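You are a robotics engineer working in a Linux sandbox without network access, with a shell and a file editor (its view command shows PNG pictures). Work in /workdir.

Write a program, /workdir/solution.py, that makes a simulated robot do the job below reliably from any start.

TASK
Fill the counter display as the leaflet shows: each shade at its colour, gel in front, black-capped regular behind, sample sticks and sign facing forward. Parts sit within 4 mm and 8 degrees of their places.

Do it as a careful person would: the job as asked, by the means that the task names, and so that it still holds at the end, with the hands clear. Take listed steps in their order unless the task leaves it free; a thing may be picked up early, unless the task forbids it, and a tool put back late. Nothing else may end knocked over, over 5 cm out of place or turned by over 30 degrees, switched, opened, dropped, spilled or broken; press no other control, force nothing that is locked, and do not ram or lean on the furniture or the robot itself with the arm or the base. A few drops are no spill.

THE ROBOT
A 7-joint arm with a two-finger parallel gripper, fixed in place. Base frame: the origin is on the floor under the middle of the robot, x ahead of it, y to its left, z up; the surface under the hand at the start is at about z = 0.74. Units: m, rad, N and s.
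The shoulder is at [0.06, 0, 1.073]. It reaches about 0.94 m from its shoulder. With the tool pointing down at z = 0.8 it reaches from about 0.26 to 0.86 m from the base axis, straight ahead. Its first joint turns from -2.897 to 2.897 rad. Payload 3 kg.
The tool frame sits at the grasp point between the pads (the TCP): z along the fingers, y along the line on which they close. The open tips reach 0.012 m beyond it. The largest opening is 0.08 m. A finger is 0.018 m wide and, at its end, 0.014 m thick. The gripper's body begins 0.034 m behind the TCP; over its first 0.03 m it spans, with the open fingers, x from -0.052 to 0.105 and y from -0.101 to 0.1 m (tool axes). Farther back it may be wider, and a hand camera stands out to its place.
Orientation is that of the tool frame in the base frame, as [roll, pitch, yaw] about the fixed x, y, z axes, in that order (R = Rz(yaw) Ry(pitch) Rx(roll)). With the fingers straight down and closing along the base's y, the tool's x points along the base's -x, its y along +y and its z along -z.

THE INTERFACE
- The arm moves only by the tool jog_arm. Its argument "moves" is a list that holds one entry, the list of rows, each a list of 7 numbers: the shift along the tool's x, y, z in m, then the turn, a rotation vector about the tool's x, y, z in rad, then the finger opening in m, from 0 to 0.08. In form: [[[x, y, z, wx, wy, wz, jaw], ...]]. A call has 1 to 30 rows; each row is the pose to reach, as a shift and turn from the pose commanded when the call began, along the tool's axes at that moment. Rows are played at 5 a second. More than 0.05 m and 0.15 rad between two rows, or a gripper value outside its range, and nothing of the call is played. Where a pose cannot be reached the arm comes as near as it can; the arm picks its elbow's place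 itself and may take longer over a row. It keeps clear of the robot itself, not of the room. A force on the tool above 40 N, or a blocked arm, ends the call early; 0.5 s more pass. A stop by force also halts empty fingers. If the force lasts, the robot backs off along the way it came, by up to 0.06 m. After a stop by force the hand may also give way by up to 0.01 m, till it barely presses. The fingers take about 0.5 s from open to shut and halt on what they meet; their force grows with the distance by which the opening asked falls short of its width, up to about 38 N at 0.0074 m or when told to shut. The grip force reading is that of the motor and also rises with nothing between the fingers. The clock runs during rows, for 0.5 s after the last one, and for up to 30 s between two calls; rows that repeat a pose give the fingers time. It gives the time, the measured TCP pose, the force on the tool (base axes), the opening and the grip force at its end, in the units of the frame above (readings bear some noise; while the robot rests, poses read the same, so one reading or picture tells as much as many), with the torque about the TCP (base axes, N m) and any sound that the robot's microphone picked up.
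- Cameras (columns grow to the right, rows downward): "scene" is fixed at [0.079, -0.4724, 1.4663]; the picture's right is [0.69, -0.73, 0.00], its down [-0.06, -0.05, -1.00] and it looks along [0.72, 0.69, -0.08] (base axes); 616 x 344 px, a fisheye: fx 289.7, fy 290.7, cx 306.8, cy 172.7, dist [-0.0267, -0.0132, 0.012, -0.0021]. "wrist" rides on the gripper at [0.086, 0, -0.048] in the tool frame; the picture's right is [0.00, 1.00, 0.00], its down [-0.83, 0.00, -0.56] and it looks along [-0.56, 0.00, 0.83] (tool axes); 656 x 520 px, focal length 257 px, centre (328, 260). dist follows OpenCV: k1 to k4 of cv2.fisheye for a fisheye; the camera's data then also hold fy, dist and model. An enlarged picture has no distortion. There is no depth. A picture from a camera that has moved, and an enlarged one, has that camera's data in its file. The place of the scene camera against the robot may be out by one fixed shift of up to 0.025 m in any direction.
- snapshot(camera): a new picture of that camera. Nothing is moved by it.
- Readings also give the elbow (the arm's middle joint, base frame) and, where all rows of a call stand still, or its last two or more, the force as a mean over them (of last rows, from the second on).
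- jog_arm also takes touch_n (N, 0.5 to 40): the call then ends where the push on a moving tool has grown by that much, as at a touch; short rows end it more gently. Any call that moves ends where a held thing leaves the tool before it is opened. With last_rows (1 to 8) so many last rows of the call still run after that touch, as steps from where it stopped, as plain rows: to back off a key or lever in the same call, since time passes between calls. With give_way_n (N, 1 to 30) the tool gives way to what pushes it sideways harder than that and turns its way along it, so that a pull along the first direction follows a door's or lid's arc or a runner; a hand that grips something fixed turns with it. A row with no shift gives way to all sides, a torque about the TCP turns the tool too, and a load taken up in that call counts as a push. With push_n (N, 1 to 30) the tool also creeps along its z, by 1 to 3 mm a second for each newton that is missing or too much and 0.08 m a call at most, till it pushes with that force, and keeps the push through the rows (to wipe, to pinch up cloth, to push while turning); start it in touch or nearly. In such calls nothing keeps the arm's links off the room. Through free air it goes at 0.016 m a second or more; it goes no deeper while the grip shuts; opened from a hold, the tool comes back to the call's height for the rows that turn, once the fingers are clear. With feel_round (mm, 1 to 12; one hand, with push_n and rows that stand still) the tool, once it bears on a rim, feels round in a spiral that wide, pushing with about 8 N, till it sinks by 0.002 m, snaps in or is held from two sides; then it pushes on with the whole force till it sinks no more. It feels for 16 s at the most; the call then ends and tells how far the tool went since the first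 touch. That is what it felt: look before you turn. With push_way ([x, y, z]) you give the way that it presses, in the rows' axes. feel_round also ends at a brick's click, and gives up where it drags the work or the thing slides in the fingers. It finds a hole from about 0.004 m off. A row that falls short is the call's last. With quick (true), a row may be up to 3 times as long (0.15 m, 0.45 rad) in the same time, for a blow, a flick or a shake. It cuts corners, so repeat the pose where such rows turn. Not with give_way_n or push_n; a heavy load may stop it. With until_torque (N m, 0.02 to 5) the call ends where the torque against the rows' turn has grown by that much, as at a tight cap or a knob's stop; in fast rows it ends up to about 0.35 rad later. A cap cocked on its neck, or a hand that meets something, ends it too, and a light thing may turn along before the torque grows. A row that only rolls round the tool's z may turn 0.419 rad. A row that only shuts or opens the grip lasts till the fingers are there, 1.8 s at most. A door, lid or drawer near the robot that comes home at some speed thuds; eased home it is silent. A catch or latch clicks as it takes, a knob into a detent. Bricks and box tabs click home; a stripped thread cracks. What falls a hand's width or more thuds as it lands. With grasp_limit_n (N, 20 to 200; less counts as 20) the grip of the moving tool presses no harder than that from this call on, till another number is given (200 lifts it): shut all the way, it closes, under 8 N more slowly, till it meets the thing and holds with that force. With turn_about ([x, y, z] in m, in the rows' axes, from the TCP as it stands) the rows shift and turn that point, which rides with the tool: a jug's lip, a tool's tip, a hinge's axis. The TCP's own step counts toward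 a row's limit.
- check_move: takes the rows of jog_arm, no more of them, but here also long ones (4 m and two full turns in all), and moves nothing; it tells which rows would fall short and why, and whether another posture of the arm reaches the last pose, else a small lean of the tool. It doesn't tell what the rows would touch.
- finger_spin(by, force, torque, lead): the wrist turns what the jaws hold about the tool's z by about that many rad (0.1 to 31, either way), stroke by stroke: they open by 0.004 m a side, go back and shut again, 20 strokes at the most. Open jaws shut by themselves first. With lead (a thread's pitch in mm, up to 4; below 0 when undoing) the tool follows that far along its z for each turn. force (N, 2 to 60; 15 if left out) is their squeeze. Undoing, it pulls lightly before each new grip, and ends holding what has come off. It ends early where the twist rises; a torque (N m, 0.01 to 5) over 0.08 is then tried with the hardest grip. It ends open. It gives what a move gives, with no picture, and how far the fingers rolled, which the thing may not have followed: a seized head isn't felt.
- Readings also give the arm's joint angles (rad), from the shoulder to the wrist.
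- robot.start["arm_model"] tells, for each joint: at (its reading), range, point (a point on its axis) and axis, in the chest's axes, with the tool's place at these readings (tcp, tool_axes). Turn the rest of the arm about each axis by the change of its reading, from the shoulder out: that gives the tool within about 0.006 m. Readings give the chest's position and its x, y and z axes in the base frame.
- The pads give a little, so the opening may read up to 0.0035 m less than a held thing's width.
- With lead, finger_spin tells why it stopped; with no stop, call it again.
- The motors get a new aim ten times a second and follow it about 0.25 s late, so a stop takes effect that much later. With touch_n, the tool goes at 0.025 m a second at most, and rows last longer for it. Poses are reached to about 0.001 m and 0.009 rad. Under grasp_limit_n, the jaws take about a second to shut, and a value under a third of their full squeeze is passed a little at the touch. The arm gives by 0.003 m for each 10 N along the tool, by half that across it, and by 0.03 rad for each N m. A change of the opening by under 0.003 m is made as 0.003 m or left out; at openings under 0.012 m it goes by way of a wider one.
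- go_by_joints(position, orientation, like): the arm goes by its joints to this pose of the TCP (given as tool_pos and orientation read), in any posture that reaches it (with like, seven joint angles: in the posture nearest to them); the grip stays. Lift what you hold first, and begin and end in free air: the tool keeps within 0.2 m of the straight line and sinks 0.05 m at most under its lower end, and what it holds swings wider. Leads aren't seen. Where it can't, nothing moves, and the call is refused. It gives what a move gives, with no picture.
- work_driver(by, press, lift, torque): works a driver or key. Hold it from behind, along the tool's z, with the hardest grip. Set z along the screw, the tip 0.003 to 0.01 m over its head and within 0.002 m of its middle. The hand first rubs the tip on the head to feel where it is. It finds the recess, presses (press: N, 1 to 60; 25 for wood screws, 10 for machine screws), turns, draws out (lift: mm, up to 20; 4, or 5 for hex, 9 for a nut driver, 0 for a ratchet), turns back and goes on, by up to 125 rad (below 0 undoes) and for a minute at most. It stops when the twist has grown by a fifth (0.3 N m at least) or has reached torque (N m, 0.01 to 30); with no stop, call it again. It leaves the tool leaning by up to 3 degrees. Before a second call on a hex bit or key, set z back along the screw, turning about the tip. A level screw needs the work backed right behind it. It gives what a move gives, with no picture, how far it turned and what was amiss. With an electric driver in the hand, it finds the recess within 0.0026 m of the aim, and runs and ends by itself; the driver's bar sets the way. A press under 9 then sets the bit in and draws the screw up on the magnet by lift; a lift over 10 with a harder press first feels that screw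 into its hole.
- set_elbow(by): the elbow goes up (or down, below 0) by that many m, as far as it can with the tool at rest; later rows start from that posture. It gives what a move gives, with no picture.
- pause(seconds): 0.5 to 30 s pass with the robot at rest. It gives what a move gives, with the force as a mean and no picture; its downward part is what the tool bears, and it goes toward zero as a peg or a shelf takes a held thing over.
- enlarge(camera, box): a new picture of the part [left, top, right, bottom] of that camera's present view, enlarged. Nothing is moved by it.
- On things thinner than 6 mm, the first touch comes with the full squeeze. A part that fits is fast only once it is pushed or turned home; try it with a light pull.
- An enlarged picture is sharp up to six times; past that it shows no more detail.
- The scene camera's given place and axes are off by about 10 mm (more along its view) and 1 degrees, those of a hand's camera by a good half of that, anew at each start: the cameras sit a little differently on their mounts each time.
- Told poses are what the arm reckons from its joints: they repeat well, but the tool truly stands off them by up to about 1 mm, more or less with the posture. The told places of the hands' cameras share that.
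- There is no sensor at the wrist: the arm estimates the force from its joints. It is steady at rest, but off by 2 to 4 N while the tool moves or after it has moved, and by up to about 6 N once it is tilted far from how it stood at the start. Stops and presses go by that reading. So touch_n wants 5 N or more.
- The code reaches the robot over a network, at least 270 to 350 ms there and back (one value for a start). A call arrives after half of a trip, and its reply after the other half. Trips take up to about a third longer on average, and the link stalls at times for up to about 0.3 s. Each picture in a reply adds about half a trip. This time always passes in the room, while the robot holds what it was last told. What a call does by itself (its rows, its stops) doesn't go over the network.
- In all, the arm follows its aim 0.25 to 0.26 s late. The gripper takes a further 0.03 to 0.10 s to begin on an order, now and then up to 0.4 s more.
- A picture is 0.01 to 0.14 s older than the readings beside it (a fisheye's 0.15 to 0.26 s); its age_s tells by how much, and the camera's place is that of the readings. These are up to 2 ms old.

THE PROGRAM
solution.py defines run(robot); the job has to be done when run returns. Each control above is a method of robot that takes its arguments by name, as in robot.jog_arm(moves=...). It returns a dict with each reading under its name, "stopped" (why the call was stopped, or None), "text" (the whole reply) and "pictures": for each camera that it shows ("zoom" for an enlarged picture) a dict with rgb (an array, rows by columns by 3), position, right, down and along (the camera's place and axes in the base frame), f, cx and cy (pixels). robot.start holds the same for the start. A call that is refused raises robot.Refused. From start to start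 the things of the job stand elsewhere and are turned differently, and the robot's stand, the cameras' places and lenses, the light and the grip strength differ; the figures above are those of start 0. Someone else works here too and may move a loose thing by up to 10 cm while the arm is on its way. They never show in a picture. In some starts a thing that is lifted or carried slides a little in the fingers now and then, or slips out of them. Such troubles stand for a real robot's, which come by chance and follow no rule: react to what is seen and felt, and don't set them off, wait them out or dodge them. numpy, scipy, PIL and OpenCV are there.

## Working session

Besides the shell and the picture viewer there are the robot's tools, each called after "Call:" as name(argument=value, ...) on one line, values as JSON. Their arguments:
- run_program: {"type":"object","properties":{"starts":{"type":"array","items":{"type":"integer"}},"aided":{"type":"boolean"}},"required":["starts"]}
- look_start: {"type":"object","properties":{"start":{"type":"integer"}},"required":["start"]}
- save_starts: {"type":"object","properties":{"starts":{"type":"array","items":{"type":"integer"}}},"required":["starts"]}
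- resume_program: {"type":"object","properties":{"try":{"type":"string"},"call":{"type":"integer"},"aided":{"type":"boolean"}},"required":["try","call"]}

Start 0 reads:
time_s: 0.0
tool_pos: [0.34, 0.4446, 1.0619]
orientation: [3.142, 0.0, 3.141]
wrist_force: [0.0, 0.0, 0.0]
ft_torque: [0.0, 0.0, 0.0]
width: 0.08
gripper_force: 0.1
joint angles: [1.007, -0.056, 0.002, 2.159, 0.0, 1.038, 1.009]
elbow: [0.095, 0.0549, 1.3931]
chest position: [-0.0002, 0.0, 1.0729]
chest axes: [[1.0, 0.0, 0.0], [0.0, 1.0, 0.0], [0.0, 0.0, 1.0]]
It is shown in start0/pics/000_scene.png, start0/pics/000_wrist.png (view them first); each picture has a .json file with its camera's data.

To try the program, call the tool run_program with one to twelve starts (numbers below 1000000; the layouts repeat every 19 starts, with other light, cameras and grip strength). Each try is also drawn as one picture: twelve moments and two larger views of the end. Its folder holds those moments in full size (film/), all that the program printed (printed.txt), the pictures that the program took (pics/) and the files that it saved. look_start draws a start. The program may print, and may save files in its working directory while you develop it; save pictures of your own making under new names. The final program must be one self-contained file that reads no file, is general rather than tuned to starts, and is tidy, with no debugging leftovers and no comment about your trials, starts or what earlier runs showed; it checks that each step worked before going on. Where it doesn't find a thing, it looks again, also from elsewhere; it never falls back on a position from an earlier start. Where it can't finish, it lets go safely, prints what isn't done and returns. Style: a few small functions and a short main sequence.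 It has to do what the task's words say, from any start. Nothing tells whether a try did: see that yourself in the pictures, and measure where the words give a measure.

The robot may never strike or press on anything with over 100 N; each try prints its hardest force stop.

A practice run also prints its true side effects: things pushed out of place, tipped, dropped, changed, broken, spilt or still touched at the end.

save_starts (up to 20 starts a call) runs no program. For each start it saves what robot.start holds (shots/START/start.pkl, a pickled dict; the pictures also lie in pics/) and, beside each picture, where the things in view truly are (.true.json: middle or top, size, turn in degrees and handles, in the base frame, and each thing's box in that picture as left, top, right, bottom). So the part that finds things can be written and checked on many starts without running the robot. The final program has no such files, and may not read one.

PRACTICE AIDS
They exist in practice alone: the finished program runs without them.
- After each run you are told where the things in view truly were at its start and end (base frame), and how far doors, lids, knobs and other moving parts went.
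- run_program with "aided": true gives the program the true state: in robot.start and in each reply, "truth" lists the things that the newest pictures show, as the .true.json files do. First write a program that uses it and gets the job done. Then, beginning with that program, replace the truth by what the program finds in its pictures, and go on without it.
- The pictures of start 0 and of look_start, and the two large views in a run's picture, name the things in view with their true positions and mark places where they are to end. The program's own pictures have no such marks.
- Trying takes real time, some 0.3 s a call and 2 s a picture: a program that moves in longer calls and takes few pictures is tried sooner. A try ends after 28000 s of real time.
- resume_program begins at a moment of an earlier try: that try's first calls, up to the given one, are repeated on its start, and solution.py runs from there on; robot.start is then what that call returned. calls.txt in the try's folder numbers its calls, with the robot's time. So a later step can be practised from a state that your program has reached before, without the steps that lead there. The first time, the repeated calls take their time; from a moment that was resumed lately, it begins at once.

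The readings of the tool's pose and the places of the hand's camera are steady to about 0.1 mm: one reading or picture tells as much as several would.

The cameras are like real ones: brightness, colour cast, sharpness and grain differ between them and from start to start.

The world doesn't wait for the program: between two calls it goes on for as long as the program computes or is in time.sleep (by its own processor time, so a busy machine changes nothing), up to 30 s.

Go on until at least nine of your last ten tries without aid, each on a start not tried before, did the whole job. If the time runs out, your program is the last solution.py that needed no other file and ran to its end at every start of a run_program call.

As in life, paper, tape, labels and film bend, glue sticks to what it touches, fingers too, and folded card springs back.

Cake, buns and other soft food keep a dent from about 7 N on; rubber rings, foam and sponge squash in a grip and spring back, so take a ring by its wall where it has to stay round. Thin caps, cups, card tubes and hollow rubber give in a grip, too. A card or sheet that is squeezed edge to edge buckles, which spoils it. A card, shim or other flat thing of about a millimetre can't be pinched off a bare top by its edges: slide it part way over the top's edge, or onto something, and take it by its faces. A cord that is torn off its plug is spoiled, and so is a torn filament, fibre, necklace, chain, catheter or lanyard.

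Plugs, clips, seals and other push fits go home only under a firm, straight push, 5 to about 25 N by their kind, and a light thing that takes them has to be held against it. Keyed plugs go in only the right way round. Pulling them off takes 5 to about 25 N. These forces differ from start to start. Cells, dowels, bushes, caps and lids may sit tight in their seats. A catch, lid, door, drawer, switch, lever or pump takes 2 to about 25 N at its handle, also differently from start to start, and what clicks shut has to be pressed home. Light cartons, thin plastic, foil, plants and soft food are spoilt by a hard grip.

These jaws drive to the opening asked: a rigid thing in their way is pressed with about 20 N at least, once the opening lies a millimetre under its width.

```bash
cd /workdir; ls -laR . | head -50; cat start0/pics/*.json; nproc; free -g; python3 -V; pip list 2>/dev/null
```

```text
.:
total 16
drwxr-xr-x  4 agent agent 4096 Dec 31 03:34 .
drwxr-xr-x 22 root  root  4096 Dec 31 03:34 ..
drwxr-xr-x  2 agent agent 4096 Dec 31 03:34 pics
drwxr-xr-x  3 agent agent 4096 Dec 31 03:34 start0

./pics:
total 8
drwxr-xr-x 2 agent agent 4096 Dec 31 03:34 .
drwxr-xr-x 4 agent agent 4096 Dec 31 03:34 ..

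./start0:
total 12
drwxr-xr-x 3 agent agent 4096 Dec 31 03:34 .
drwxr-xr-x 4 agent agent 4096 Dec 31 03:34 ..
drwxr-xr-x 2 agent agent 4096 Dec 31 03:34 pics

./start0/pics:
total 736
drwxr-xr-x 2 agent agent   4096 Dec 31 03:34 .
drwxr-xr-x 3 agent agent   4096 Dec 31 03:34 ..
-rw-r--r-- 1 agent agent    274 Jan  1  1970 000_scene.json
-rw-r--r-- 1 agent agent 268829 Jan  1  1970 000_scene.png
-rw-r--r-- 1 agent agent    197 Jan  1  1970 000_wrist.json
-rw-r--r-- 1 agent agent 466560 Jan  1  1970 000_wrist.png
{"position": [0.079, -0.4724, 1.4663], "right": [0.6884, -0.7253, 0.0], "down": [-0.0567, -0.0538, -0.9969], "along": [0.7231, 0.6863, -0.0781], "f": 289.7, "cx": 306.8, "cy": 172.7, "fy": 290.7, "dist": [-0.0267, -0.0132, 0.012, -0.0021], "model": "fisheye", "age_s": 0.21}{"position": [0.2542, 0.4458, 1.1101], "right": [0.0007, 1.0, -0.0004], "down": [0.8269, -0.0004, 0.5623], "along": [0.5623, -0.0008, -0.8269], "f": 257.4, "cx": 328.0, "cy": 260.0, "age_s": 0.053}2
               total        used        free      shared  buff/cache   available
Mem:               3           0           3           0           0           3
Swap:              0           0           0
Python 3.13.15
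```

View /workdir/start0/pics/000_scene.png

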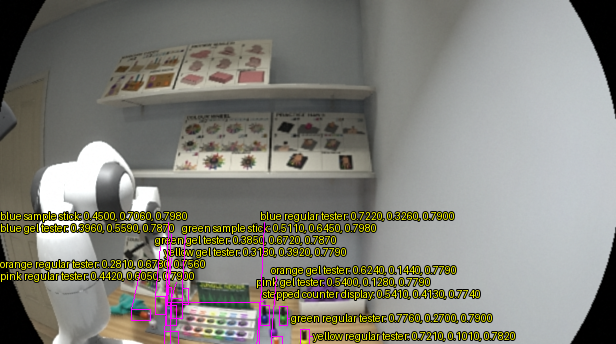

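View /workdir/start0/pics/000_wrist.png

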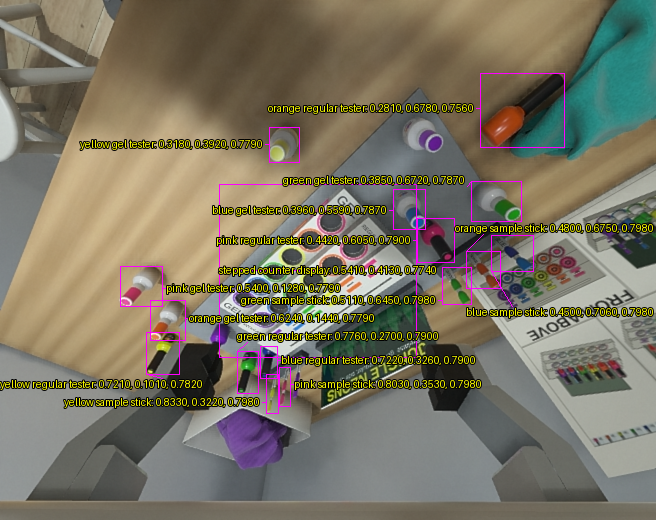

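Call:
save_starts(starts=[0,1,2,3,4,5,6,7,8,9,10,11,12,13,14,15,16,17,18])

```text
shots/0: start.pkl, pics/000_scene.true.json, pics/000_wrist.true.json
shots/1: start.pkl, pics/000_scene.true.json, pics/000_wrist.true.json
shots/2: start.pkl, pics/000_scene.true.json, pics/000_wrist.true.json
shots/3: start.pkl, pics/000_scene.true.json, pics/000_wrist.true.json
shots/4: start.pkl, pics/000_scene.true.json, pics/000_wrist.true.json
shots/5: start.pkl, pics/000_scene.true.json, pics/000_wrist.true.json
shots/6: start.pkl, pics/000_scene.true.json, pics/000_wrist.true.json
shots/7: start.pkl, pics/000_scene.true.json, pics/000_wrist.true.json
shots/8: start.pkl, pics/000_scene.true.json, pics/000_wrist.true.json
shots/9: start.pkl, pics/000_scene.true.json, pics/000_wrist.true.json
shots/10: start.pkl, pics/000_scene.true.json, pics/000_wrist.true.json
shots/11: start.pkl, pics/000_scene.true.json, pics/000_wrist.true.json
shots/12: start.pkl, pics/000_scene.true.json, pics/000_wrist.true.json
shots/13: start.pkl, pics/000_scene.true.json, pics/000_wrist.true.json
shots/14: start.pkl, pics/000_scene.true.json, pics/000_wrist.true.json
shots/15: start.pkl, pics/000_scene.true.json, pics/000_wrist.true.json
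shots/16: start.pkl, pics/000_scene.true.json, pics/000_wrist.true.json
shots/17: start.pkl, pics/000_scene.true.json, pics/000_wrist.true.json
shots/18: start.pkl, pics/000_scene.true.json, pics/000_wrist.true.json
```

Call:
look_start(start=1)

```text
time_s: 0.0
tool_pos: [0.4634, 0.0107, 1.0393]
orientation: [-3.142, 0.002, 3.141]
wrist_force: [0.0, 0.0, 0.0]
ft_torque: [0.0, 0.0, 0.0]
width: 0.0799
gripper_force: 0.0
joint angles: [0.023, -0.403, 0.003, 2.576, 0.002, 0.967, 0.026]
elbow: [0.0119, -0.001, 1.3959]
chest position: [-0.0001, 0.0002, 1.0729]
chest axes: [[1.0, 0.0, 0.0], [0.0, 1.0, 0.0], [0.0, 0.0, 1.0]]
pictures: runs/002_start1/pics/000_scene.png, runs/002_start1/pics/000_wrist.png
```

```bash
cd /workdir; ls shots/0 shots/0/pics; python3 -c "
import json,pickle
for t in json.load(open('shots/0/pics/000_wrist.true.json')) if isinstance(json.load(open('shots/0/pics/000_wrist.true.json')),list) else [json.load(open('shots/0/pics/000_wrist.true.json'))]: print(t)
d=pickle.load(open('shots/0/start.pkl','rb'))
for k,v in d.items():
    if k!='pictures': print(k,v)
print({k:{a:(b if a!='rgb' else b.shape) for a,b in v.items()} for k,v in d['pictures'].items()})
"; python3 -c "
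import numpy, scipy, cv2, PIL; print(numpy.__version__, scipy.__version__, cv2.__version__, PIL.__version__)"; python3 -c "import matplotlib"; python3 -c "import sklearn"; python3 -c "import torch"; which gcc g++
```

```text
shots/0:
pics
start.pkl

shots/0/pics:
000_scene.json
000_scene.png
000_scene.true.json
000_wrist.json
000_wrist.png
000_wrist.true.json
{'time_s': 0.0, 'things': [{'name': 'stepped counter display', 'centre': [0.541, 0.413, 0.774], 'size': [0.316, 0.159, 0.052], 'yaw': -45.0, 'tilt': 0, 'foot_top_z': [0.748, 0.8], 'box': [219, 184, 416, 357]}, {'name': 'pink gel tester', 'centre': [0.54, 0.128, 0.779], 'size': [0.033, 0.033, 0.077], 'yaw': 71.0, 'tilt': 0, 'foot_top_z': [0.74, 0.817], 'box': [120, 266, 162, 306]}, {'name': 'pink regular tester', 'centre': [0.442, 0.605, 0.79], 'size': [0.033, 0.033, 0.084], 'yaw': -45.0, 'tilt': 0, 'foot_top_z': [0.748, 0.832], 'box': [417, 218, 454, 262]}, {'name': 'pink sample stick', 'centre': [0.803, 0.353, 0.798], 'size': [0.012, 0.004, 0.1], 'yaw': -45.0, 'tilt': 2, 'foot_top_z': [0.748, 0.848], 'box': [279, 367, 290, 406]}, {'name': 'orange gel tester', 'centre': [0.624, 0.144, 0.779], 'size': [0.033, 0.033, 0.077], 'yaw': 80.0, 'tilt': 0, 'foot_top_z': [0.74, 0.817], 'box': [150, 300, 185, 340]}, {'name': 'orange regular tester', 'centre': [0.281, 0.678, 0.756], 'size': [0.033, 0.033, 0.084], 'yaw': -133.0, 'tilt': 90, 'foot_top_z': [0.737, 0.775], 'box': [480, 73, 564, 147]}, {'name': 'orange sample stick', 'centre': [0.48, 0.675, 0.798], 'size': [0.012, 0.004, 0.1], 'yaw': -45.0, 'tilt': 2, 'foot_top_z': [0.748, 0.848], 'box': [466, 251, 500, 288]}, {'name': 'yellow gel tester', 'centre': [0.318, 0.392, 0.779], 'size': [0.033, 0.033, 0.077], 'yaw': -21.0, 'tilt': 0, 'foot_top_z': [0.74, 0.817], 'box': [269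, 127, 299, 162]}, {'name': 'yellow regular tester', 'centre': [0.721, 0.101, 0.782], 'size': [0.033, 0.033, 0.084], 'yaw': -115.0, 'tilt': 0, 'foot_top_z': [0.74, 0.824], 'box': [146, 332, 179, 374]}, {'name': 'yellow sample stick', 'centre': [0.833, 0.322, 0.798], 'size': [0.012, 0.004, 0.1], 'yaw': -45.0, 'tilt': 2, 'foot_top_z': [0.748, 0.848], 'box': [266, 374, 278, 413]}, {'name': 'green gel tester', 'centre': [0.385, 0.672, 0.787], 'size': [0.033, 0.033, 0.077], 'yaw': -132.0, 'tilt': 0, 'foot_top_z': [0.748, 0.825], 'box': [471, 181, 521, 221]}, {'name': 'green regular tester', 'centre': [0.776, 0.27, 0.79], 'size': [0.033, 0.033, 0.084], 'yaw': -62.0, 'tilt': 0, 'foot_top_z': [0.748, 0.832], 'box': [237, 351, 258, 393]}, {'name': 'green sample stick', 'centre': [0.511, 0.645, 0.798], 'size': [0.012, 0.004, 0.1], 'yaw': -45.0, 'tilt': 2, 'foot_top_z': [0.748, 0.848], 'box': [442, 267, 471, 304]}, {'name': 'blue gel tester', 'centre': [0.396, 0.559, 0.787], 'size': [0.033, 0.033, 0.077], 'yaw': -62.0, 'tilt': 0, 'foot_top_z': [0.748, 0.825], 'box': [393, 189, 425, 229]}, {'name': 'blue regular tester', 'centre': [0.722, 0.326, 0.79], 'size': [0.033, 0.033, 0.084], 'yaw': -131.0, 'tilt': 0, 'foot_top_z': [0.748, 0.832], 'box': [260, 346, 277, 378]}, {'name': 'blue sample stick', 'centre': [0.45, 0.706, 0.798], 'size': [0.012, 0.004, 0.1], 'yaw': -45.0, 'tilt': 2, 'foot_top_z': [0.748, 0.848], 'box': [491, 235, 533, 271]}]}
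stopped None
text time_s: 0.0
tool_pos: [0.34, 0.4446, 1.0619]
orientation: [3.142, 0.0, 3.141]
wrist_force: [0.0, 0.0, 0.0]
ft_torque: [0.0, 0.0, 0.0]
width: 0.08
gripper_force: 0.1
joint angles: [1.007, -0.056, 0.002, 2.159, 0.0, 1.038, 1.009]
elbow: [0.095, 0.0549, 1.3931]
chest position: [-0.0002, 0.0, 1.0729]
chest axes: [[1.0, 0.0, 0.0], [0.0, 1.0, 0.0], [0.0, 0.0, 1.0]]
time_s 0.0
tool_pos [0.34, 0.4446, 1.0619]
orientation [3.142, 0.0, 3.141]
wrist_force [0.0, 0.0, 0.0]
ft_torque [0.0, 0.0, 0.0]
width 0.08
gripper_force 0.1
joint angles [1.007, -0.056, 0.002, 2.159, 0.0, 1.038, 1.009]
elbow [0.095, 0.0549, 1.3931]
chest position [-0.0002, 0.0, 1.0729]
chest axes [[1.0, 0.0, 0.0], [0.0, 1.0, 0.0], [0.0, 0.0, 1.0]]
arm_model {'at': [1.00705, -0.05533, 0.00157, 2.15932, 0.00035, 1.03812, 1.0088], 'range': [[-2.86234, 2.86234], [-1.72788, 1.72788], [-2.86234, 2.86234], [0.10472, 3.03687], [-2.86234, 2.86234], [-0.57596, 3.12414], [-3.64774, 2.07694]], 'point': [[0.06, 0.0, 0.0], [0.06, 0.0, 0.0], [0.0507, -0.0148, 0.3155], [0.0946, 0.0549, 0.3201], [0.2932, 0.3702, 0.196], [0.2932, 0.3702, 0.196], [0.3401, 0.4446, 0.0889]], 'axis': [[0.0, 0.0, 1.0], [-0.8453, 0.5343, 0.0], [-0.0296, -0.0468, 0.9985], [-0.8461, 0.533, -0.0001], [0.4591, 0.7287, -0.5082], [-0.846, 0.5331, 0.0002], [-0.0004, -0.0002, -1.0]], 'slides': [False, False, False, False, False, False, False], 'tcp': [0.34, 0.4446, -0.0111], 'tool_axes': [[-1.0, 0.0003, 0.0004], [0.0003, 1.0, -0.0002], [-0.0004, -0.0002, -1.0]]}
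{'scene': {'position': array([ 0.079 , -0.4724,  1.4663]), 'right': array([ 0.6884, -0.7253,  0.    ]), 'down': array([-0.0567, -0.0538, -0.9969]), 'along': array([ 0.7231,  0.6863, -0.0781]), 'f': 289.7, 'cx': 306.8, 'cy': 172.7, 'fy': 290.7, 'dist': array([-0.0267, -0.0132,  0.012 , -0.0021]), 'model': 'fisheye', 'age_s': 0.21, 'rgb': (344, 616, 3)}, 'wrist': {'position': array([0.2542, 0.4458, 1.1101]), 'right': array([ 7.e-04,  1.e+00, -4.e-04]), 'down': array([ 8.269e-01, -4.000e-04,  5.623e-01]), 'along': array([ 5.623e-01, -8.000e-04, -8.269e-01]), 'f': 257.4, 'cx': 328.0, 'cy': 260.0, 'age_s': 0.053, 'rgb': (520, 656, 3)}}
2.3.5 1.16.1 4.12.0 12.3.0Traceback (most recent call last):
  File "<string>", line 1, in <module>
    import matplotlib
ModuleNotFoundError: No module named 'matplotlib'
Traceback (most recent call last):
  File "<string>", line 1, in <module>
    import sklearn
ModuleNotFoundError: No module named 'sklearn'
Traceback (most recent call last):
  File "<string>", line 1, in <module>
    import torch
ModuleNotFoundError: No module named 'torch'
which: no gcc in (/usr/local/sbin:/usr/local/bin:/usr/sbin:/usr/bin:/sbin:/bin)
which: no g++ in (/usr/local/sbin:/usr/local/bin:/usr/sbin:/usr/bin:/sbin:/bin)
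```

View /workdir/runs/002_start1/pics/000_wrist.png

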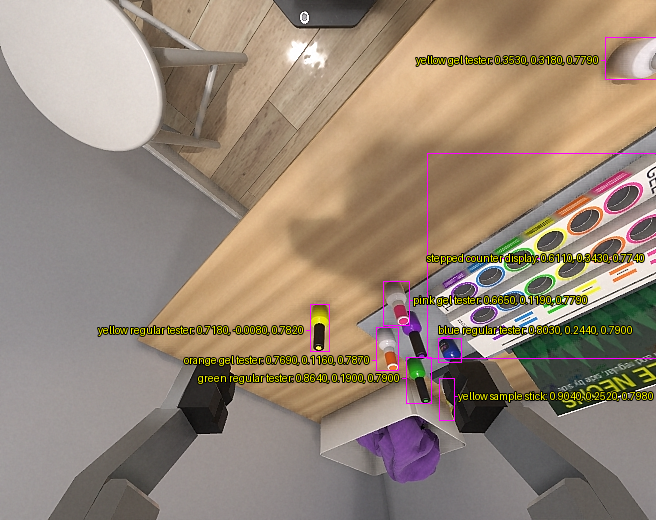

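View /workdir/runs/002_start1/pics/000_scene.png

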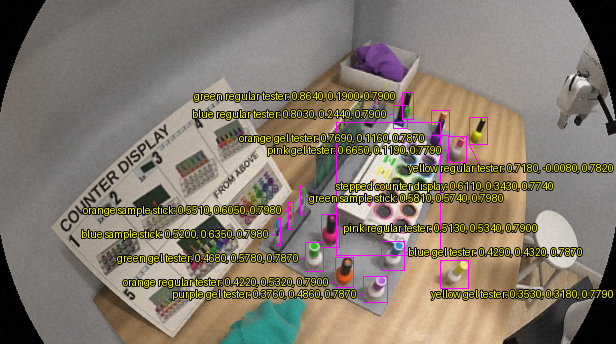

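```bash
cd /workdir; mkdir -p dev; cat > dev/sheet.py <<'E'
import pickle, numpy as np, json
from PIL import Image
for cam,cols,name in (('wrist',3,'w'),('scene',3,'s')):
    ims=[pickle.load(open(f'shots/{s}/start.pkl','rb'))['pictures'][cam]['rgb'] for s in range(19)]
    n=6 if cam=='wrist' else 12
    for k in range(0,19,n):
        sub=ims[k:k+n]
        h=max(i.shape[0] for i in sub);w=max(i.shape[1] for i in sub)
        S=np.zeros((h*((len(sub)+cols-1)//cols),w*cols,3),np.uint8)
        for j,i in enumerate(sub): S[j//cols*h:j//cols*h+i.shape[0],j%cols*w:j%cols*w+i.shape[1]]=i
        Image.fromarray(S).save(f'dev/sheet_{name}{k}.png')
for s in range(19):
    d=pickle.load(open(f'shots/{s}/start.pkl','rb'))
    T={}
    for c in('scene','wrist'):
        for t in json.load(open(f'shots/{s}/pics/000_{c}.true.json'))['things']: T[t['name']]=t
    D=T.get('stepped counter display')
    print(s,d['tool_pos'],d['orientation'],d['chest position'],'f',d['pictures']['wrist']['f'],d['pictures']['wrist']['rgb'].shape,'scene',d['pictures']['scene']['position'],d['pictures']['scene']['f'], D and (D['centre'],D['yaw'],D['size']))
    if D:
        a=np.radians(D['yaw']);R=np.array([[np.cos(a),np.sin(a)],[-np.sin(a),np.cos(a)]])
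        for n,t in sorted(T.items()):
            print('    ',n,np.round(R@(np.array(t['centre'][:2])-D['centre'][:2]),3),t['foot_top_z'],t['tilt'],(t['yaw']-D['yaw']+180)%360-180) if s<3 else None
E
python3 dev/sheet.py
```

```text
0 [0.34, 0.4446, 1.0619] [3.142, 0.0, 3.141] [-0.0002, 0.0, 1.0729] f 257.4 (520, 656, 3) scene [ 0.079  -0.4724  1.4663] 289.7 ([0.541, 0.413, 0.774], -45.0, [0.316, 0.159, 0.052])
     blue gel tester [-0.206  0.001] [0.748, 0.825] 0 -17.0
     blue regular tester [0.19  0.066] [0.748, 0.832] 0 -86.0
     blue sample stick [-0.272  0.143] [0.748, 0.848] 2 0.0
     green gel tester [-0.293  0.073] [0.748, 0.825] 0 -87.0
     green regular tester [0.267 0.065] [0.748, 0.832] 0 -17.0
     green sample stick [-0.185  0.143] [0.748, 0.848] 2 0.0
     orange gel tester [ 0.249 -0.132] [0.74, 0.817] 0 125.0
     orange regular tester [-0.371  0.004] [0.737, 0.775] 90 -88.0
     orange sample stick [-0.228  0.142] [0.748, 0.848] 2 0.0
     pink gel tester [ 0.201 -0.202] [0.74, 0.817] 0 116.0
     pink regular tester [-0.206  0.066] [0.748, 0.832] 0 0.0
     pink sample stick [0.228 0.143] [0.748, 0.848] 2 0.0
     stepped counter display [0. 0.] [0.748, 0.8] 0 0.0
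     yellow gel tester [-0.143 -0.173] [0.74, 0.817] 0 24.0
     yellow regular tester [ 0.348 -0.093] [0.74, 0.824] 0 -70.0
     yellow sample stick [0.271 0.142] [0.748, 0.848] 2 0.0
1 [0.4634, 0.0107, 1.0393] [-3.142, 0.002, 3.141] [-0.0001, 0.0002, 1.0729] f 257.4 (520, 656, 3) scene [0.2457 0.6443 1.2791] 289.7 ([0.611, 0.343, 0.774], -45.0, [0.316, 0.159, 0.052])
     blue gel tester [-0.192 -0.066] [0.748, 0.825] 0 -106.0
     blue regular tester [0.206 0.066] [0.748, 0.832] 0 17.0
     blue sample stick [-0.271  0.142] [0.748, 0.848] 2 0.0
     green gel tester [-0.267  0.065] [0.748, 0.825] 0 -34.0
     green regular tester [0.287 0.071] [0.748, 0.832] 0 166.0
     green sample stick [-0.185  0.142] [0.748, 0.848] 2 0.0
     orange gel tester [ 0.272 -0.049] [0.748, 0.825] 0 175.0
     orange regular tester [-0.267  0.   ] [0.748, 0.832] 0 34.0
     orange sample stick [-0.228  0.143] [0.748, 0.848] 2 0.0
     pink gel tester [ 0.197 -0.12 ] [0.74, 0.817] 0 122.0
     pink regular tester [-0.204  0.066] [0.748, 0.832] 0 0.0
     purple gel tester [-0.267 -0.065] [0.748, 0.825] 0 17.0
     stepped counter display [0. 0.] [0.748, 0.8] 0 0.0
     yellow gel tester [-0.165 -0.2  ] [0.74, 0.817] 0 -94.0
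     yellow regular tester [ 0.324 -0.173] [0.74, 0.824] 0 111.0
     yellow sample stick [0.272 0.143] [0.748, 0.848] 2 0.0
2 [0.4225, 0.0399, 1.024] [-3.141, 0.002, -3.14] [0.0001, -0.0, 1.0732] f 257.4 (520, 656, 3) scene [0.239  0.5095 1.4354] 289.7 ([0.541, 0.413, 0.774], -45.0, [0.316, 0.159, 0.052])
     blue gel tester [-0.206  0.001] [0.748, 0.825] 0 -17.0
     blue regular tester [0.204 0.066] [0.748, 0.832] 0 17.0
     blue sample stick [-0.272  0.143] [0.748, 0.848] 2 0.0
     green gel tester [-0.355  0.065] [0.734, 0.789] 82 -86.0
     green regular tester [0.351 0.059] [0.74, 0.824] 0 15.0
     green sample stick [-0.185  0.143] [0.748, 0.848] 2 0.0
     orange gel tester [0.352 0.007] [0.74, 0.817] 0 -90.0
     orange regular tester [-0.269 -0.   ] [0.748, 0.832] 0 34.0
     orange sample stick [-0.228  0.142] [0.748, 0.848] 2 0.0
     pink gel tester [ 0.211 -0.077] [0.748, 0.825] 0 -106.0
     pink regular tester [-0.206  0.066] [0.748, 0.832] 0 0.0
     pink sample stick [0.228 0.143] [0.748, 0.848] 2 0.0
     stepped counter display [0. 0.] [0.748, 0.8] 0 0.0
     yellow gel tester [-0.158 -0.135] [0.74, 0.817] 0 -150.0
     yellow regular tester [ 0.344 -0.088] [0.74, 0.824] 0 34.0
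     yellow sample stick [0.271 0.142] [0.748, 0.848] 2 0.0
3 [0.5304, -0.0328, 1.0402] [3.141, 0.0, -3.141] [-0.0002, -0.0, 1.0731] f 257.4 (520, 656, 3) scene [0.0554 0.615  1.4506] 289.7 ([0.541, 0.413, 0.774], -45.0, [0.316, 0.159, 0.052])
4 [0.5259, 0.0375, 1.0871] [3.142, 0.0, -3.14] [0.0001, 0.0001, 1.0731] f 257.4 (520, 656, 3) scene [ 0.4201 -0.6171  1.2984] 289.7 ([0.624, -0.186, 0.774], -91.0, [0.316, 0.159, 0.052])
5 [0.4209, -0.261, 1.1004] [3.142, -0.002, 3.141] [0.0001, 0.0001, 1.0731] f 257.4 (520, 656, 3) scene [0.2176 0.4766 1.2769] 289.7 ([0.625, -0.09, 0.774], -90.0, [0.316, 0.159, 0.052])
6 [0.1999, -0.3213, 1.0793] [-3.141, 0.002, -3.142] [0.0001, -0.0001, 1.0731] f 257.4 (520, 656, 3) scene [ 0.3926 -0.4683  1.2859] 289.7 ([0.625, -0.14, 0.774], -90.0, [0.316, 0.159, 0.052])
7 [0.3709, 0.3062, 1.0952] [3.14, 0.002, 3.14] [-0.0, 0.0001, 1.0728] f 257.4 (520, 656, 3) scene [0.4036 0.4974 1.2695] 289.7 ([0.541, 0.413, 0.774], -45.0, [0.316, 0.159, 0.052])
8 [0.4177, -0.0812, 1.0763] [3.141, 0.0, 3.141] [-0.0001, 0.0001, 1.073] f 257.4 (520, 656, 3) scene [0.2479 0.5053 1.2811] 289.7 ([0.541, 0.413, 0.774], -45.0, [0.316, 0.159, 0.052])
9 [0.5183, 0.2025, 1.006] [3.141, 0.0, -3.138] [0.0001, 0.0, 1.073] f 257.4 (520, 656, 3) scene [ 0.434  -0.4932  1.4492] 289.7 ([0.625, -0.09, 0.774], -90.0, [0.316, 0.159, 0.052])
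10 [0.3331, 0.4498, 1.054] [-3.142, 0.0, 3.141] [0.0001, -0.0, 1.0733] f 257.4 (520, 656, 3) scene [ 0.0375 -0.4728  1.4427] 289.7 ([0.541, 0.413, 0.774], -45.0, [0.316, 0.159, 0.052])
11 [0.4061, -0.0774, 1.0587] [-3.141, 0.0, -3.141] [-0.0001, 0.0001, 1.0728] f 257.4 (520, 656, 3) scene [0.3966 0.6122 1.2959] 289.7 ([0.611, 0.343, 0.774], -45.0, [0.316, 0.159, 0.052])
12 [0.3472, -0.339, 1.0443] [3.142, 0.0, -3.142] [0.0001, 0.0001, 1.0729] f 257.4 (520, 656, 3) scene [ 0.0677 -0.6584  1.2744] 289.7 ([0.378, -0.505, 0.774], -135.0, [0.316, 0.159, 0.052])
13 [0.3162, -0.2767, 1.074] [-3.14, 0.0, -3.14] [-0.0001, 0.0001, 1.0731] f 257.4 (520, 656, 3) scene [0.0745 0.6231 1.4525] 289.7 ([0.625, -0.09, 0.774], -90.0, [0.316, 0.159, 0.052])
14 [0.3824, 0.2984, 1.0129] [-3.141, 0.0, -3.14] [-0.0001, 0.0001, 1.0727] f 257.4 (520, 656, 3) scene [0.0635 0.4925 1.4324] 289.7 ([0.24, 0.625, 0.774], 0.0, [0.316, 0.159, 0.052])
15 [0.5038, 0.2387, 1.0234] [3.14, 0.002, -3.14] [0.0, 0.0, 1.0729] f 257.4 (520, 656, 3) scene [ 0.2132 -0.6171  1.2874] 289.7 ([0.625, -0.14, 0.774], -90.0, [0.316, 0.159, 0.052])
16 [0.4353, 0.2146, 1.0528] [-3.142, 0.0, 3.14] [-0.0, -0.0, 1.0729] f 257.4 (520, 656, 3) scene [0.2228 0.4956 1.4296] 289.7 ([0.24, 0.624, 0.774], 0.0, [0.316, 0.159, 0.052])
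17 [0.284, -0.3113, 1.0262] [-3.141, 0.0, -3.141] [0.0, -0.0, 1.073] f 257.4 (520, 656, 3) scene [0.0713 0.6508 1.4349] 289.7 ([0.625, -0.09, 0.774], -90.0, [0.316, 0.159, 0.052])
18 [0.3831, 0.0445, 1.1091] [-3.141, 0.0, 3.141] [-0.0, -0.0, 1.0729] f 257.4 (520, 656, 3) scene [0.2488 0.6535 1.2817] 289.7 ([0.541, 0.413, 0.774], -45.0, [0.316, 0.159, 0.052])
```

View /workdir/dev/sheet_w0.png

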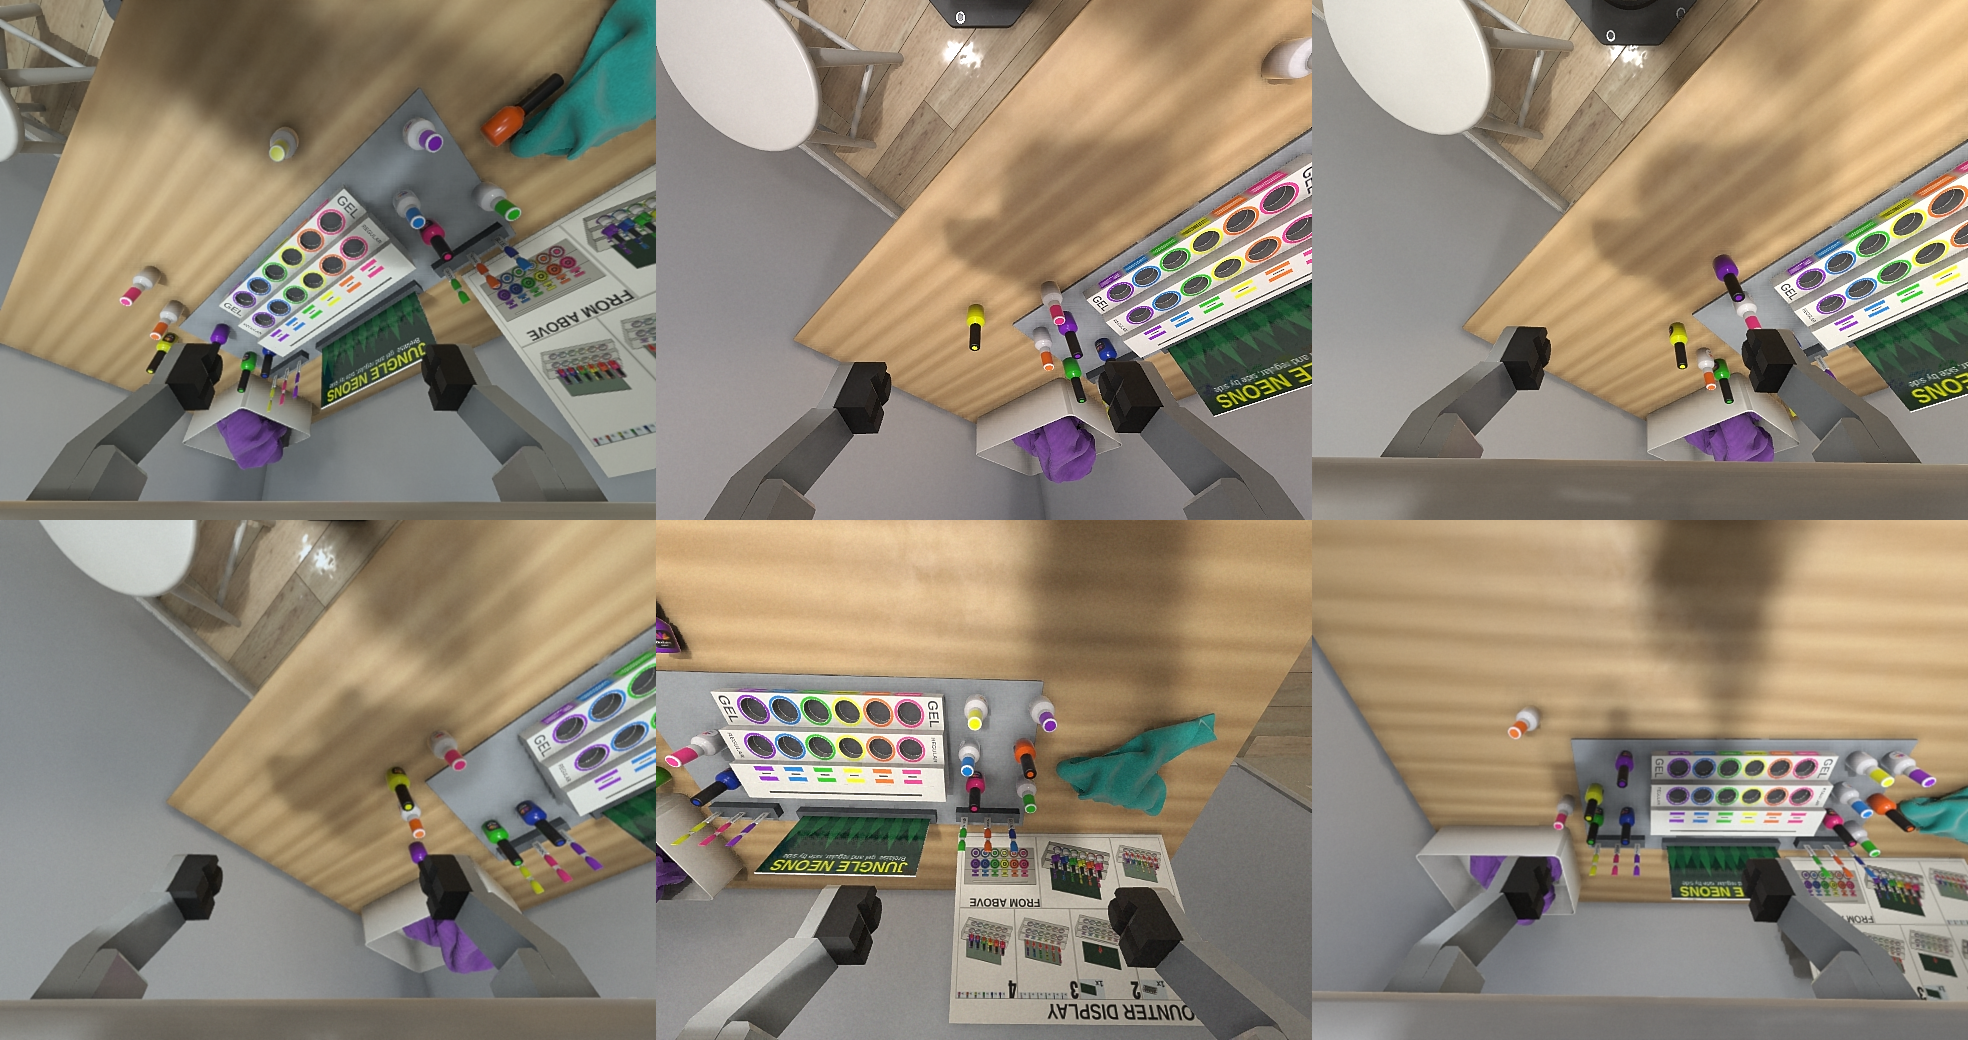

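View /workdir/dev/sheet_s0.png

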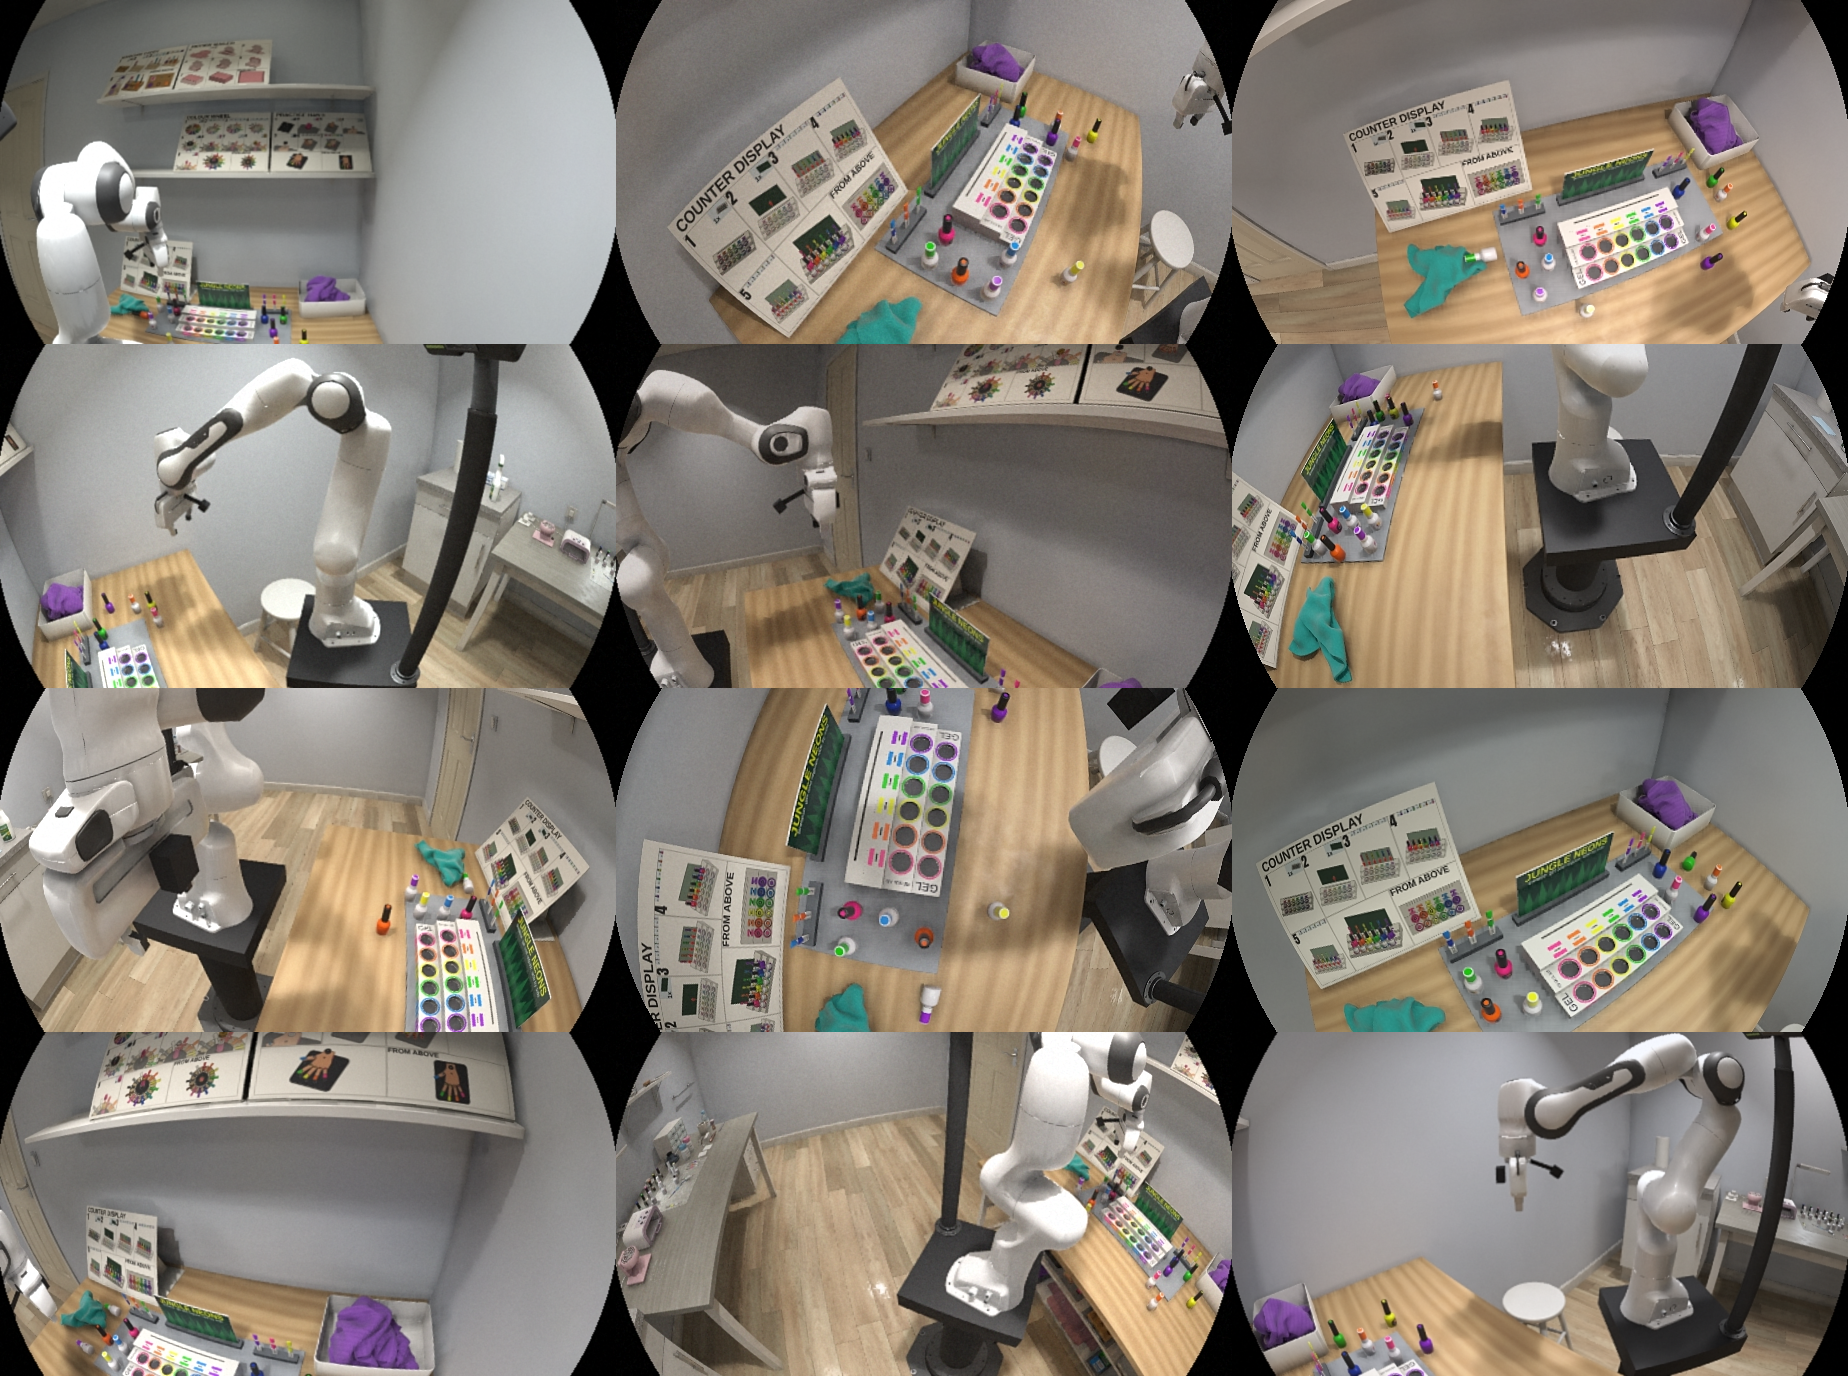

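```bash
cd /workdir; cat > dev/truths.py <<'E'
import pickle, numpy as np, json
names=set()
for s in range(19):
    T={}
    for c in('scene','wrist'):
        J=json.load(open(f'shots/{s}/pics/000_{c}.true.json'))
        for t in J['things']: T[t['name']]=t
    names|=set(T)
    D=T.get('stepped counter display')
    a=np.radians(D['yaw']);R=np.array([[np.cos(a),np.sin(a)],[-np.sin(a),np.cos(a)]])
    print(s,D['centre'],D['yaw'],len(T))
    out=[]
    for n,t in sorted(T.items()):
        if 'tester' in n:
            p=R@(np.array(t['centre'][:2])-D['centre'][:2])
            out.append(f"{n[:2]}{n.split()[1][0].upper()}({p[0]*1000:.0f},{p[1]*1000:.0f}{',T%d y%d'%(t['tilt'],(t['yaw']-D['yaw']+180)%360-180) if t['tilt']>3 else ''})")
        elif 'display' not in n and 'stick' not in n: print('   ',t)
    print('   ',' '.join(out))
print(sorted(names))
E
python3 dev/truths.py
```

```text
0 [0.541, 0.413, 0.774] -45.0 16
    blG(-206,1) blR(190,66) grG(-293,73) grR(267,65) orG(249,-132) orR(-371,4,T90 y-88) piG(201,-202) piR(-206,66) yeG(-143,-173) yeR(348,-93)
1 [0.611, 0.343, 0.774] -45.0 16
    blG(-192,-66) blR(206,66) grG(-267,65) grR(287,71) orG(272,-49) orR(-267,0) piG(197,-120) piR(-204,66) puG(-267,-65) yeG(-165,-200) yeR(324,-173)
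2 [0.541, 0.413, 0.774] -45.0 16
    blG(-206,1) blR(204,66) grG(-355,65,T82 y-86) grR(351,59) orG(352,7) orR(-269,-0) piG(211,-77) piR(-206,66) yeG(-158,-135) yeR(344,-88)
3 [0.541, 0.413, 0.774] -45.0 16
    blG(-206,1) blR(204,66) grG(-267,93) grR(267,65) orG(347,-81) orR(-363,17,T98 y54) piG(243,-148) piR(-206,66) yeG(-160,-174) yeR(326,-144)
4 [0.624, -0.186, 0.774] -91.0 16
    blG(-195,5) blR(205,65) grG(-291,70) grR(357,75) orG(330,-178) orR(-281,3) piG(205,-0) piR(-205,66) yeG(-205,-64) yeR(350,14)
5 [0.625, -0.09, 0.774] -90.0 16
    blG(-205,0) blR(205,65) grG(-268,99) grR(268,65) orG(357,-142) orR(-286,27) piG(327,40) piR(-205,65) yeG(-205,-65) yeR(265,6)
6 [0.625, -0.14, 0.774] -90.0 16
    blG(-205,0) blR(205,65) grG(-367,109,T90 y89) grR(289,64) orG(290,4) orR(-147,-161) piG(246,-177) piR(-205,65) yeG(-205,-65) yeR(373,-71,T90 y-89)
7 [0.541, 0.413, 0.774] -45.0 16
    blG(-206,1) blR(204,66) grG(-269,65) grR(267,65) orG(342,-156,T92 y82) orR(-230,-64) piG(204,1) piR(-206,66) yeG(-168,-184) yeR(360,-83)
8 [0.541, 0.413, 0.774] -45.0 16
    blG(-153,-154) blR(247,71) grG(-269,65) grR(378,46,T97 y106) orG(352,-44) orR(-269,-0) piG(204,1) piR(-206,66) yeG(-202,-26) yeR(345,-116)
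9 [0.625, -0.09, 0.774] -90.0 16
    blG(-205,0) blR(205,65) grG(-369,116,T90 y-92) grR(333,68) orG(268,-0) orR(-287,1) piG(206,-213) piR(-205,65) yeG(-205,-65) yeR(349,-117)
10 [0.541, 0.413, 0.774] -45.0 16
    blG(-206,1) blR(204,66) grG(-269,65) grR(289,76) orG(262,-197) orR(-207,-90) piG(199,-132) piR(-206,66) yeG(-168,-170) yeR(375,-6)
11 [0.611, 0.343, 0.774] -45.0 16
    {'name': 'green header sign', 'centre': [0.719, 0.45, 0.818], 'size': [0.24, 0.003, 0.14], 'yaw': -45.0, 'tilt': 0, 'foot_top_z': [0.748, 0.888], 'box': [531, 299, 656, 415]}
    blG(-204,1) blR(206,66) grR(353,66) orG(269,0) orR(-267,0) piG(197,-49) piR(-204,66) puG(-267,-65) puR(188,-134) yeG(-141,-190) yeR(343,-103)
12 [0.378, -0.505, 0.774] -135.0 16
    blG(-217,-23) blR(205,65) grG(-295,81) grR(330,59) orG(316,-203) orR(-265,28) piG(206,1) piR(-204,66) yeG(-153,-176) yeR(264,-168,T90 y-179)
13 [0.625, -0.09, 0.774] -90.0 16
    blG(-199,-39) blR(205,65) grG(-282,102) grR(365,45,T90 y-88) orG(255,-194) orR(-262,-51) piG(190,-189) piR(-205,65) puG(-162,-182) yeG(-278,26) yeR(298,-7)
14 [0.24, 0.625, 0.774] 0.0 16
    blG(-161,-173,T92 y5) blR(205,65) grG(-283,67) grR(363,63,T90 y-89) orG(368,-64) orR(-268,0) piG(193,-93) piR(-205,65) yeG(-211,-96) yeR(317,-144)
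15 [0.625, -0.14, 0.774] -90.0 16
    blG(-205,0) blR(205,65) grG(-268,65) grR(268,65) orG(345,13) orR(-268,0) piG(191,-212) piR(-205,65) yeG(-205,-65) yeR(297,-184)
16 [0.24, 0.624, 0.774] 0.0 16
    blG(-263,-85) blR(205,66) grG(-268,66) grR(268,66) orG(259,-92) orR(-292,-16) piG(220,-218) piR(-205,66) yeG(-193,-36) yeR(295,-216)
17 [0.625, -0.09, 0.774] -90.0 16
    blG(-205,0) blR(205,65) grG(-356,90,T90 y-91) grR(268,65) orG(268,-0) orR(-281,-11) piG(205,-0) piR(-205,65) yeG(-170,-188) yeR(380,-6)
18 [0.541, 0.413, 0.774] -45.0 16
    blG(-206,1) blR(204,66) grG(-288,83) grR(377,59,T98 y49) orG(387,-100) orR(-248,-64) piG(187,-148) piR(-206,66) yeG(42,-183) yeR(279,-166,T90 y-180)
['blue gel tester', 'blue regular tester', 'blue sample stick', 'green gel tester', 'green header sign', 'green regular tester', 'green sample stick', 'orange gel tester', 'orange regular tester', 'orange sample stick', 'pink gel tester', 'pink regular tester', 'pink sample stick', 'purple gel tester', 'purple regular tester', 'purple sample stick', 'stepped counter display', 'yellow gel tester', 'yellow regular tester', 'yellow sample stick']
```

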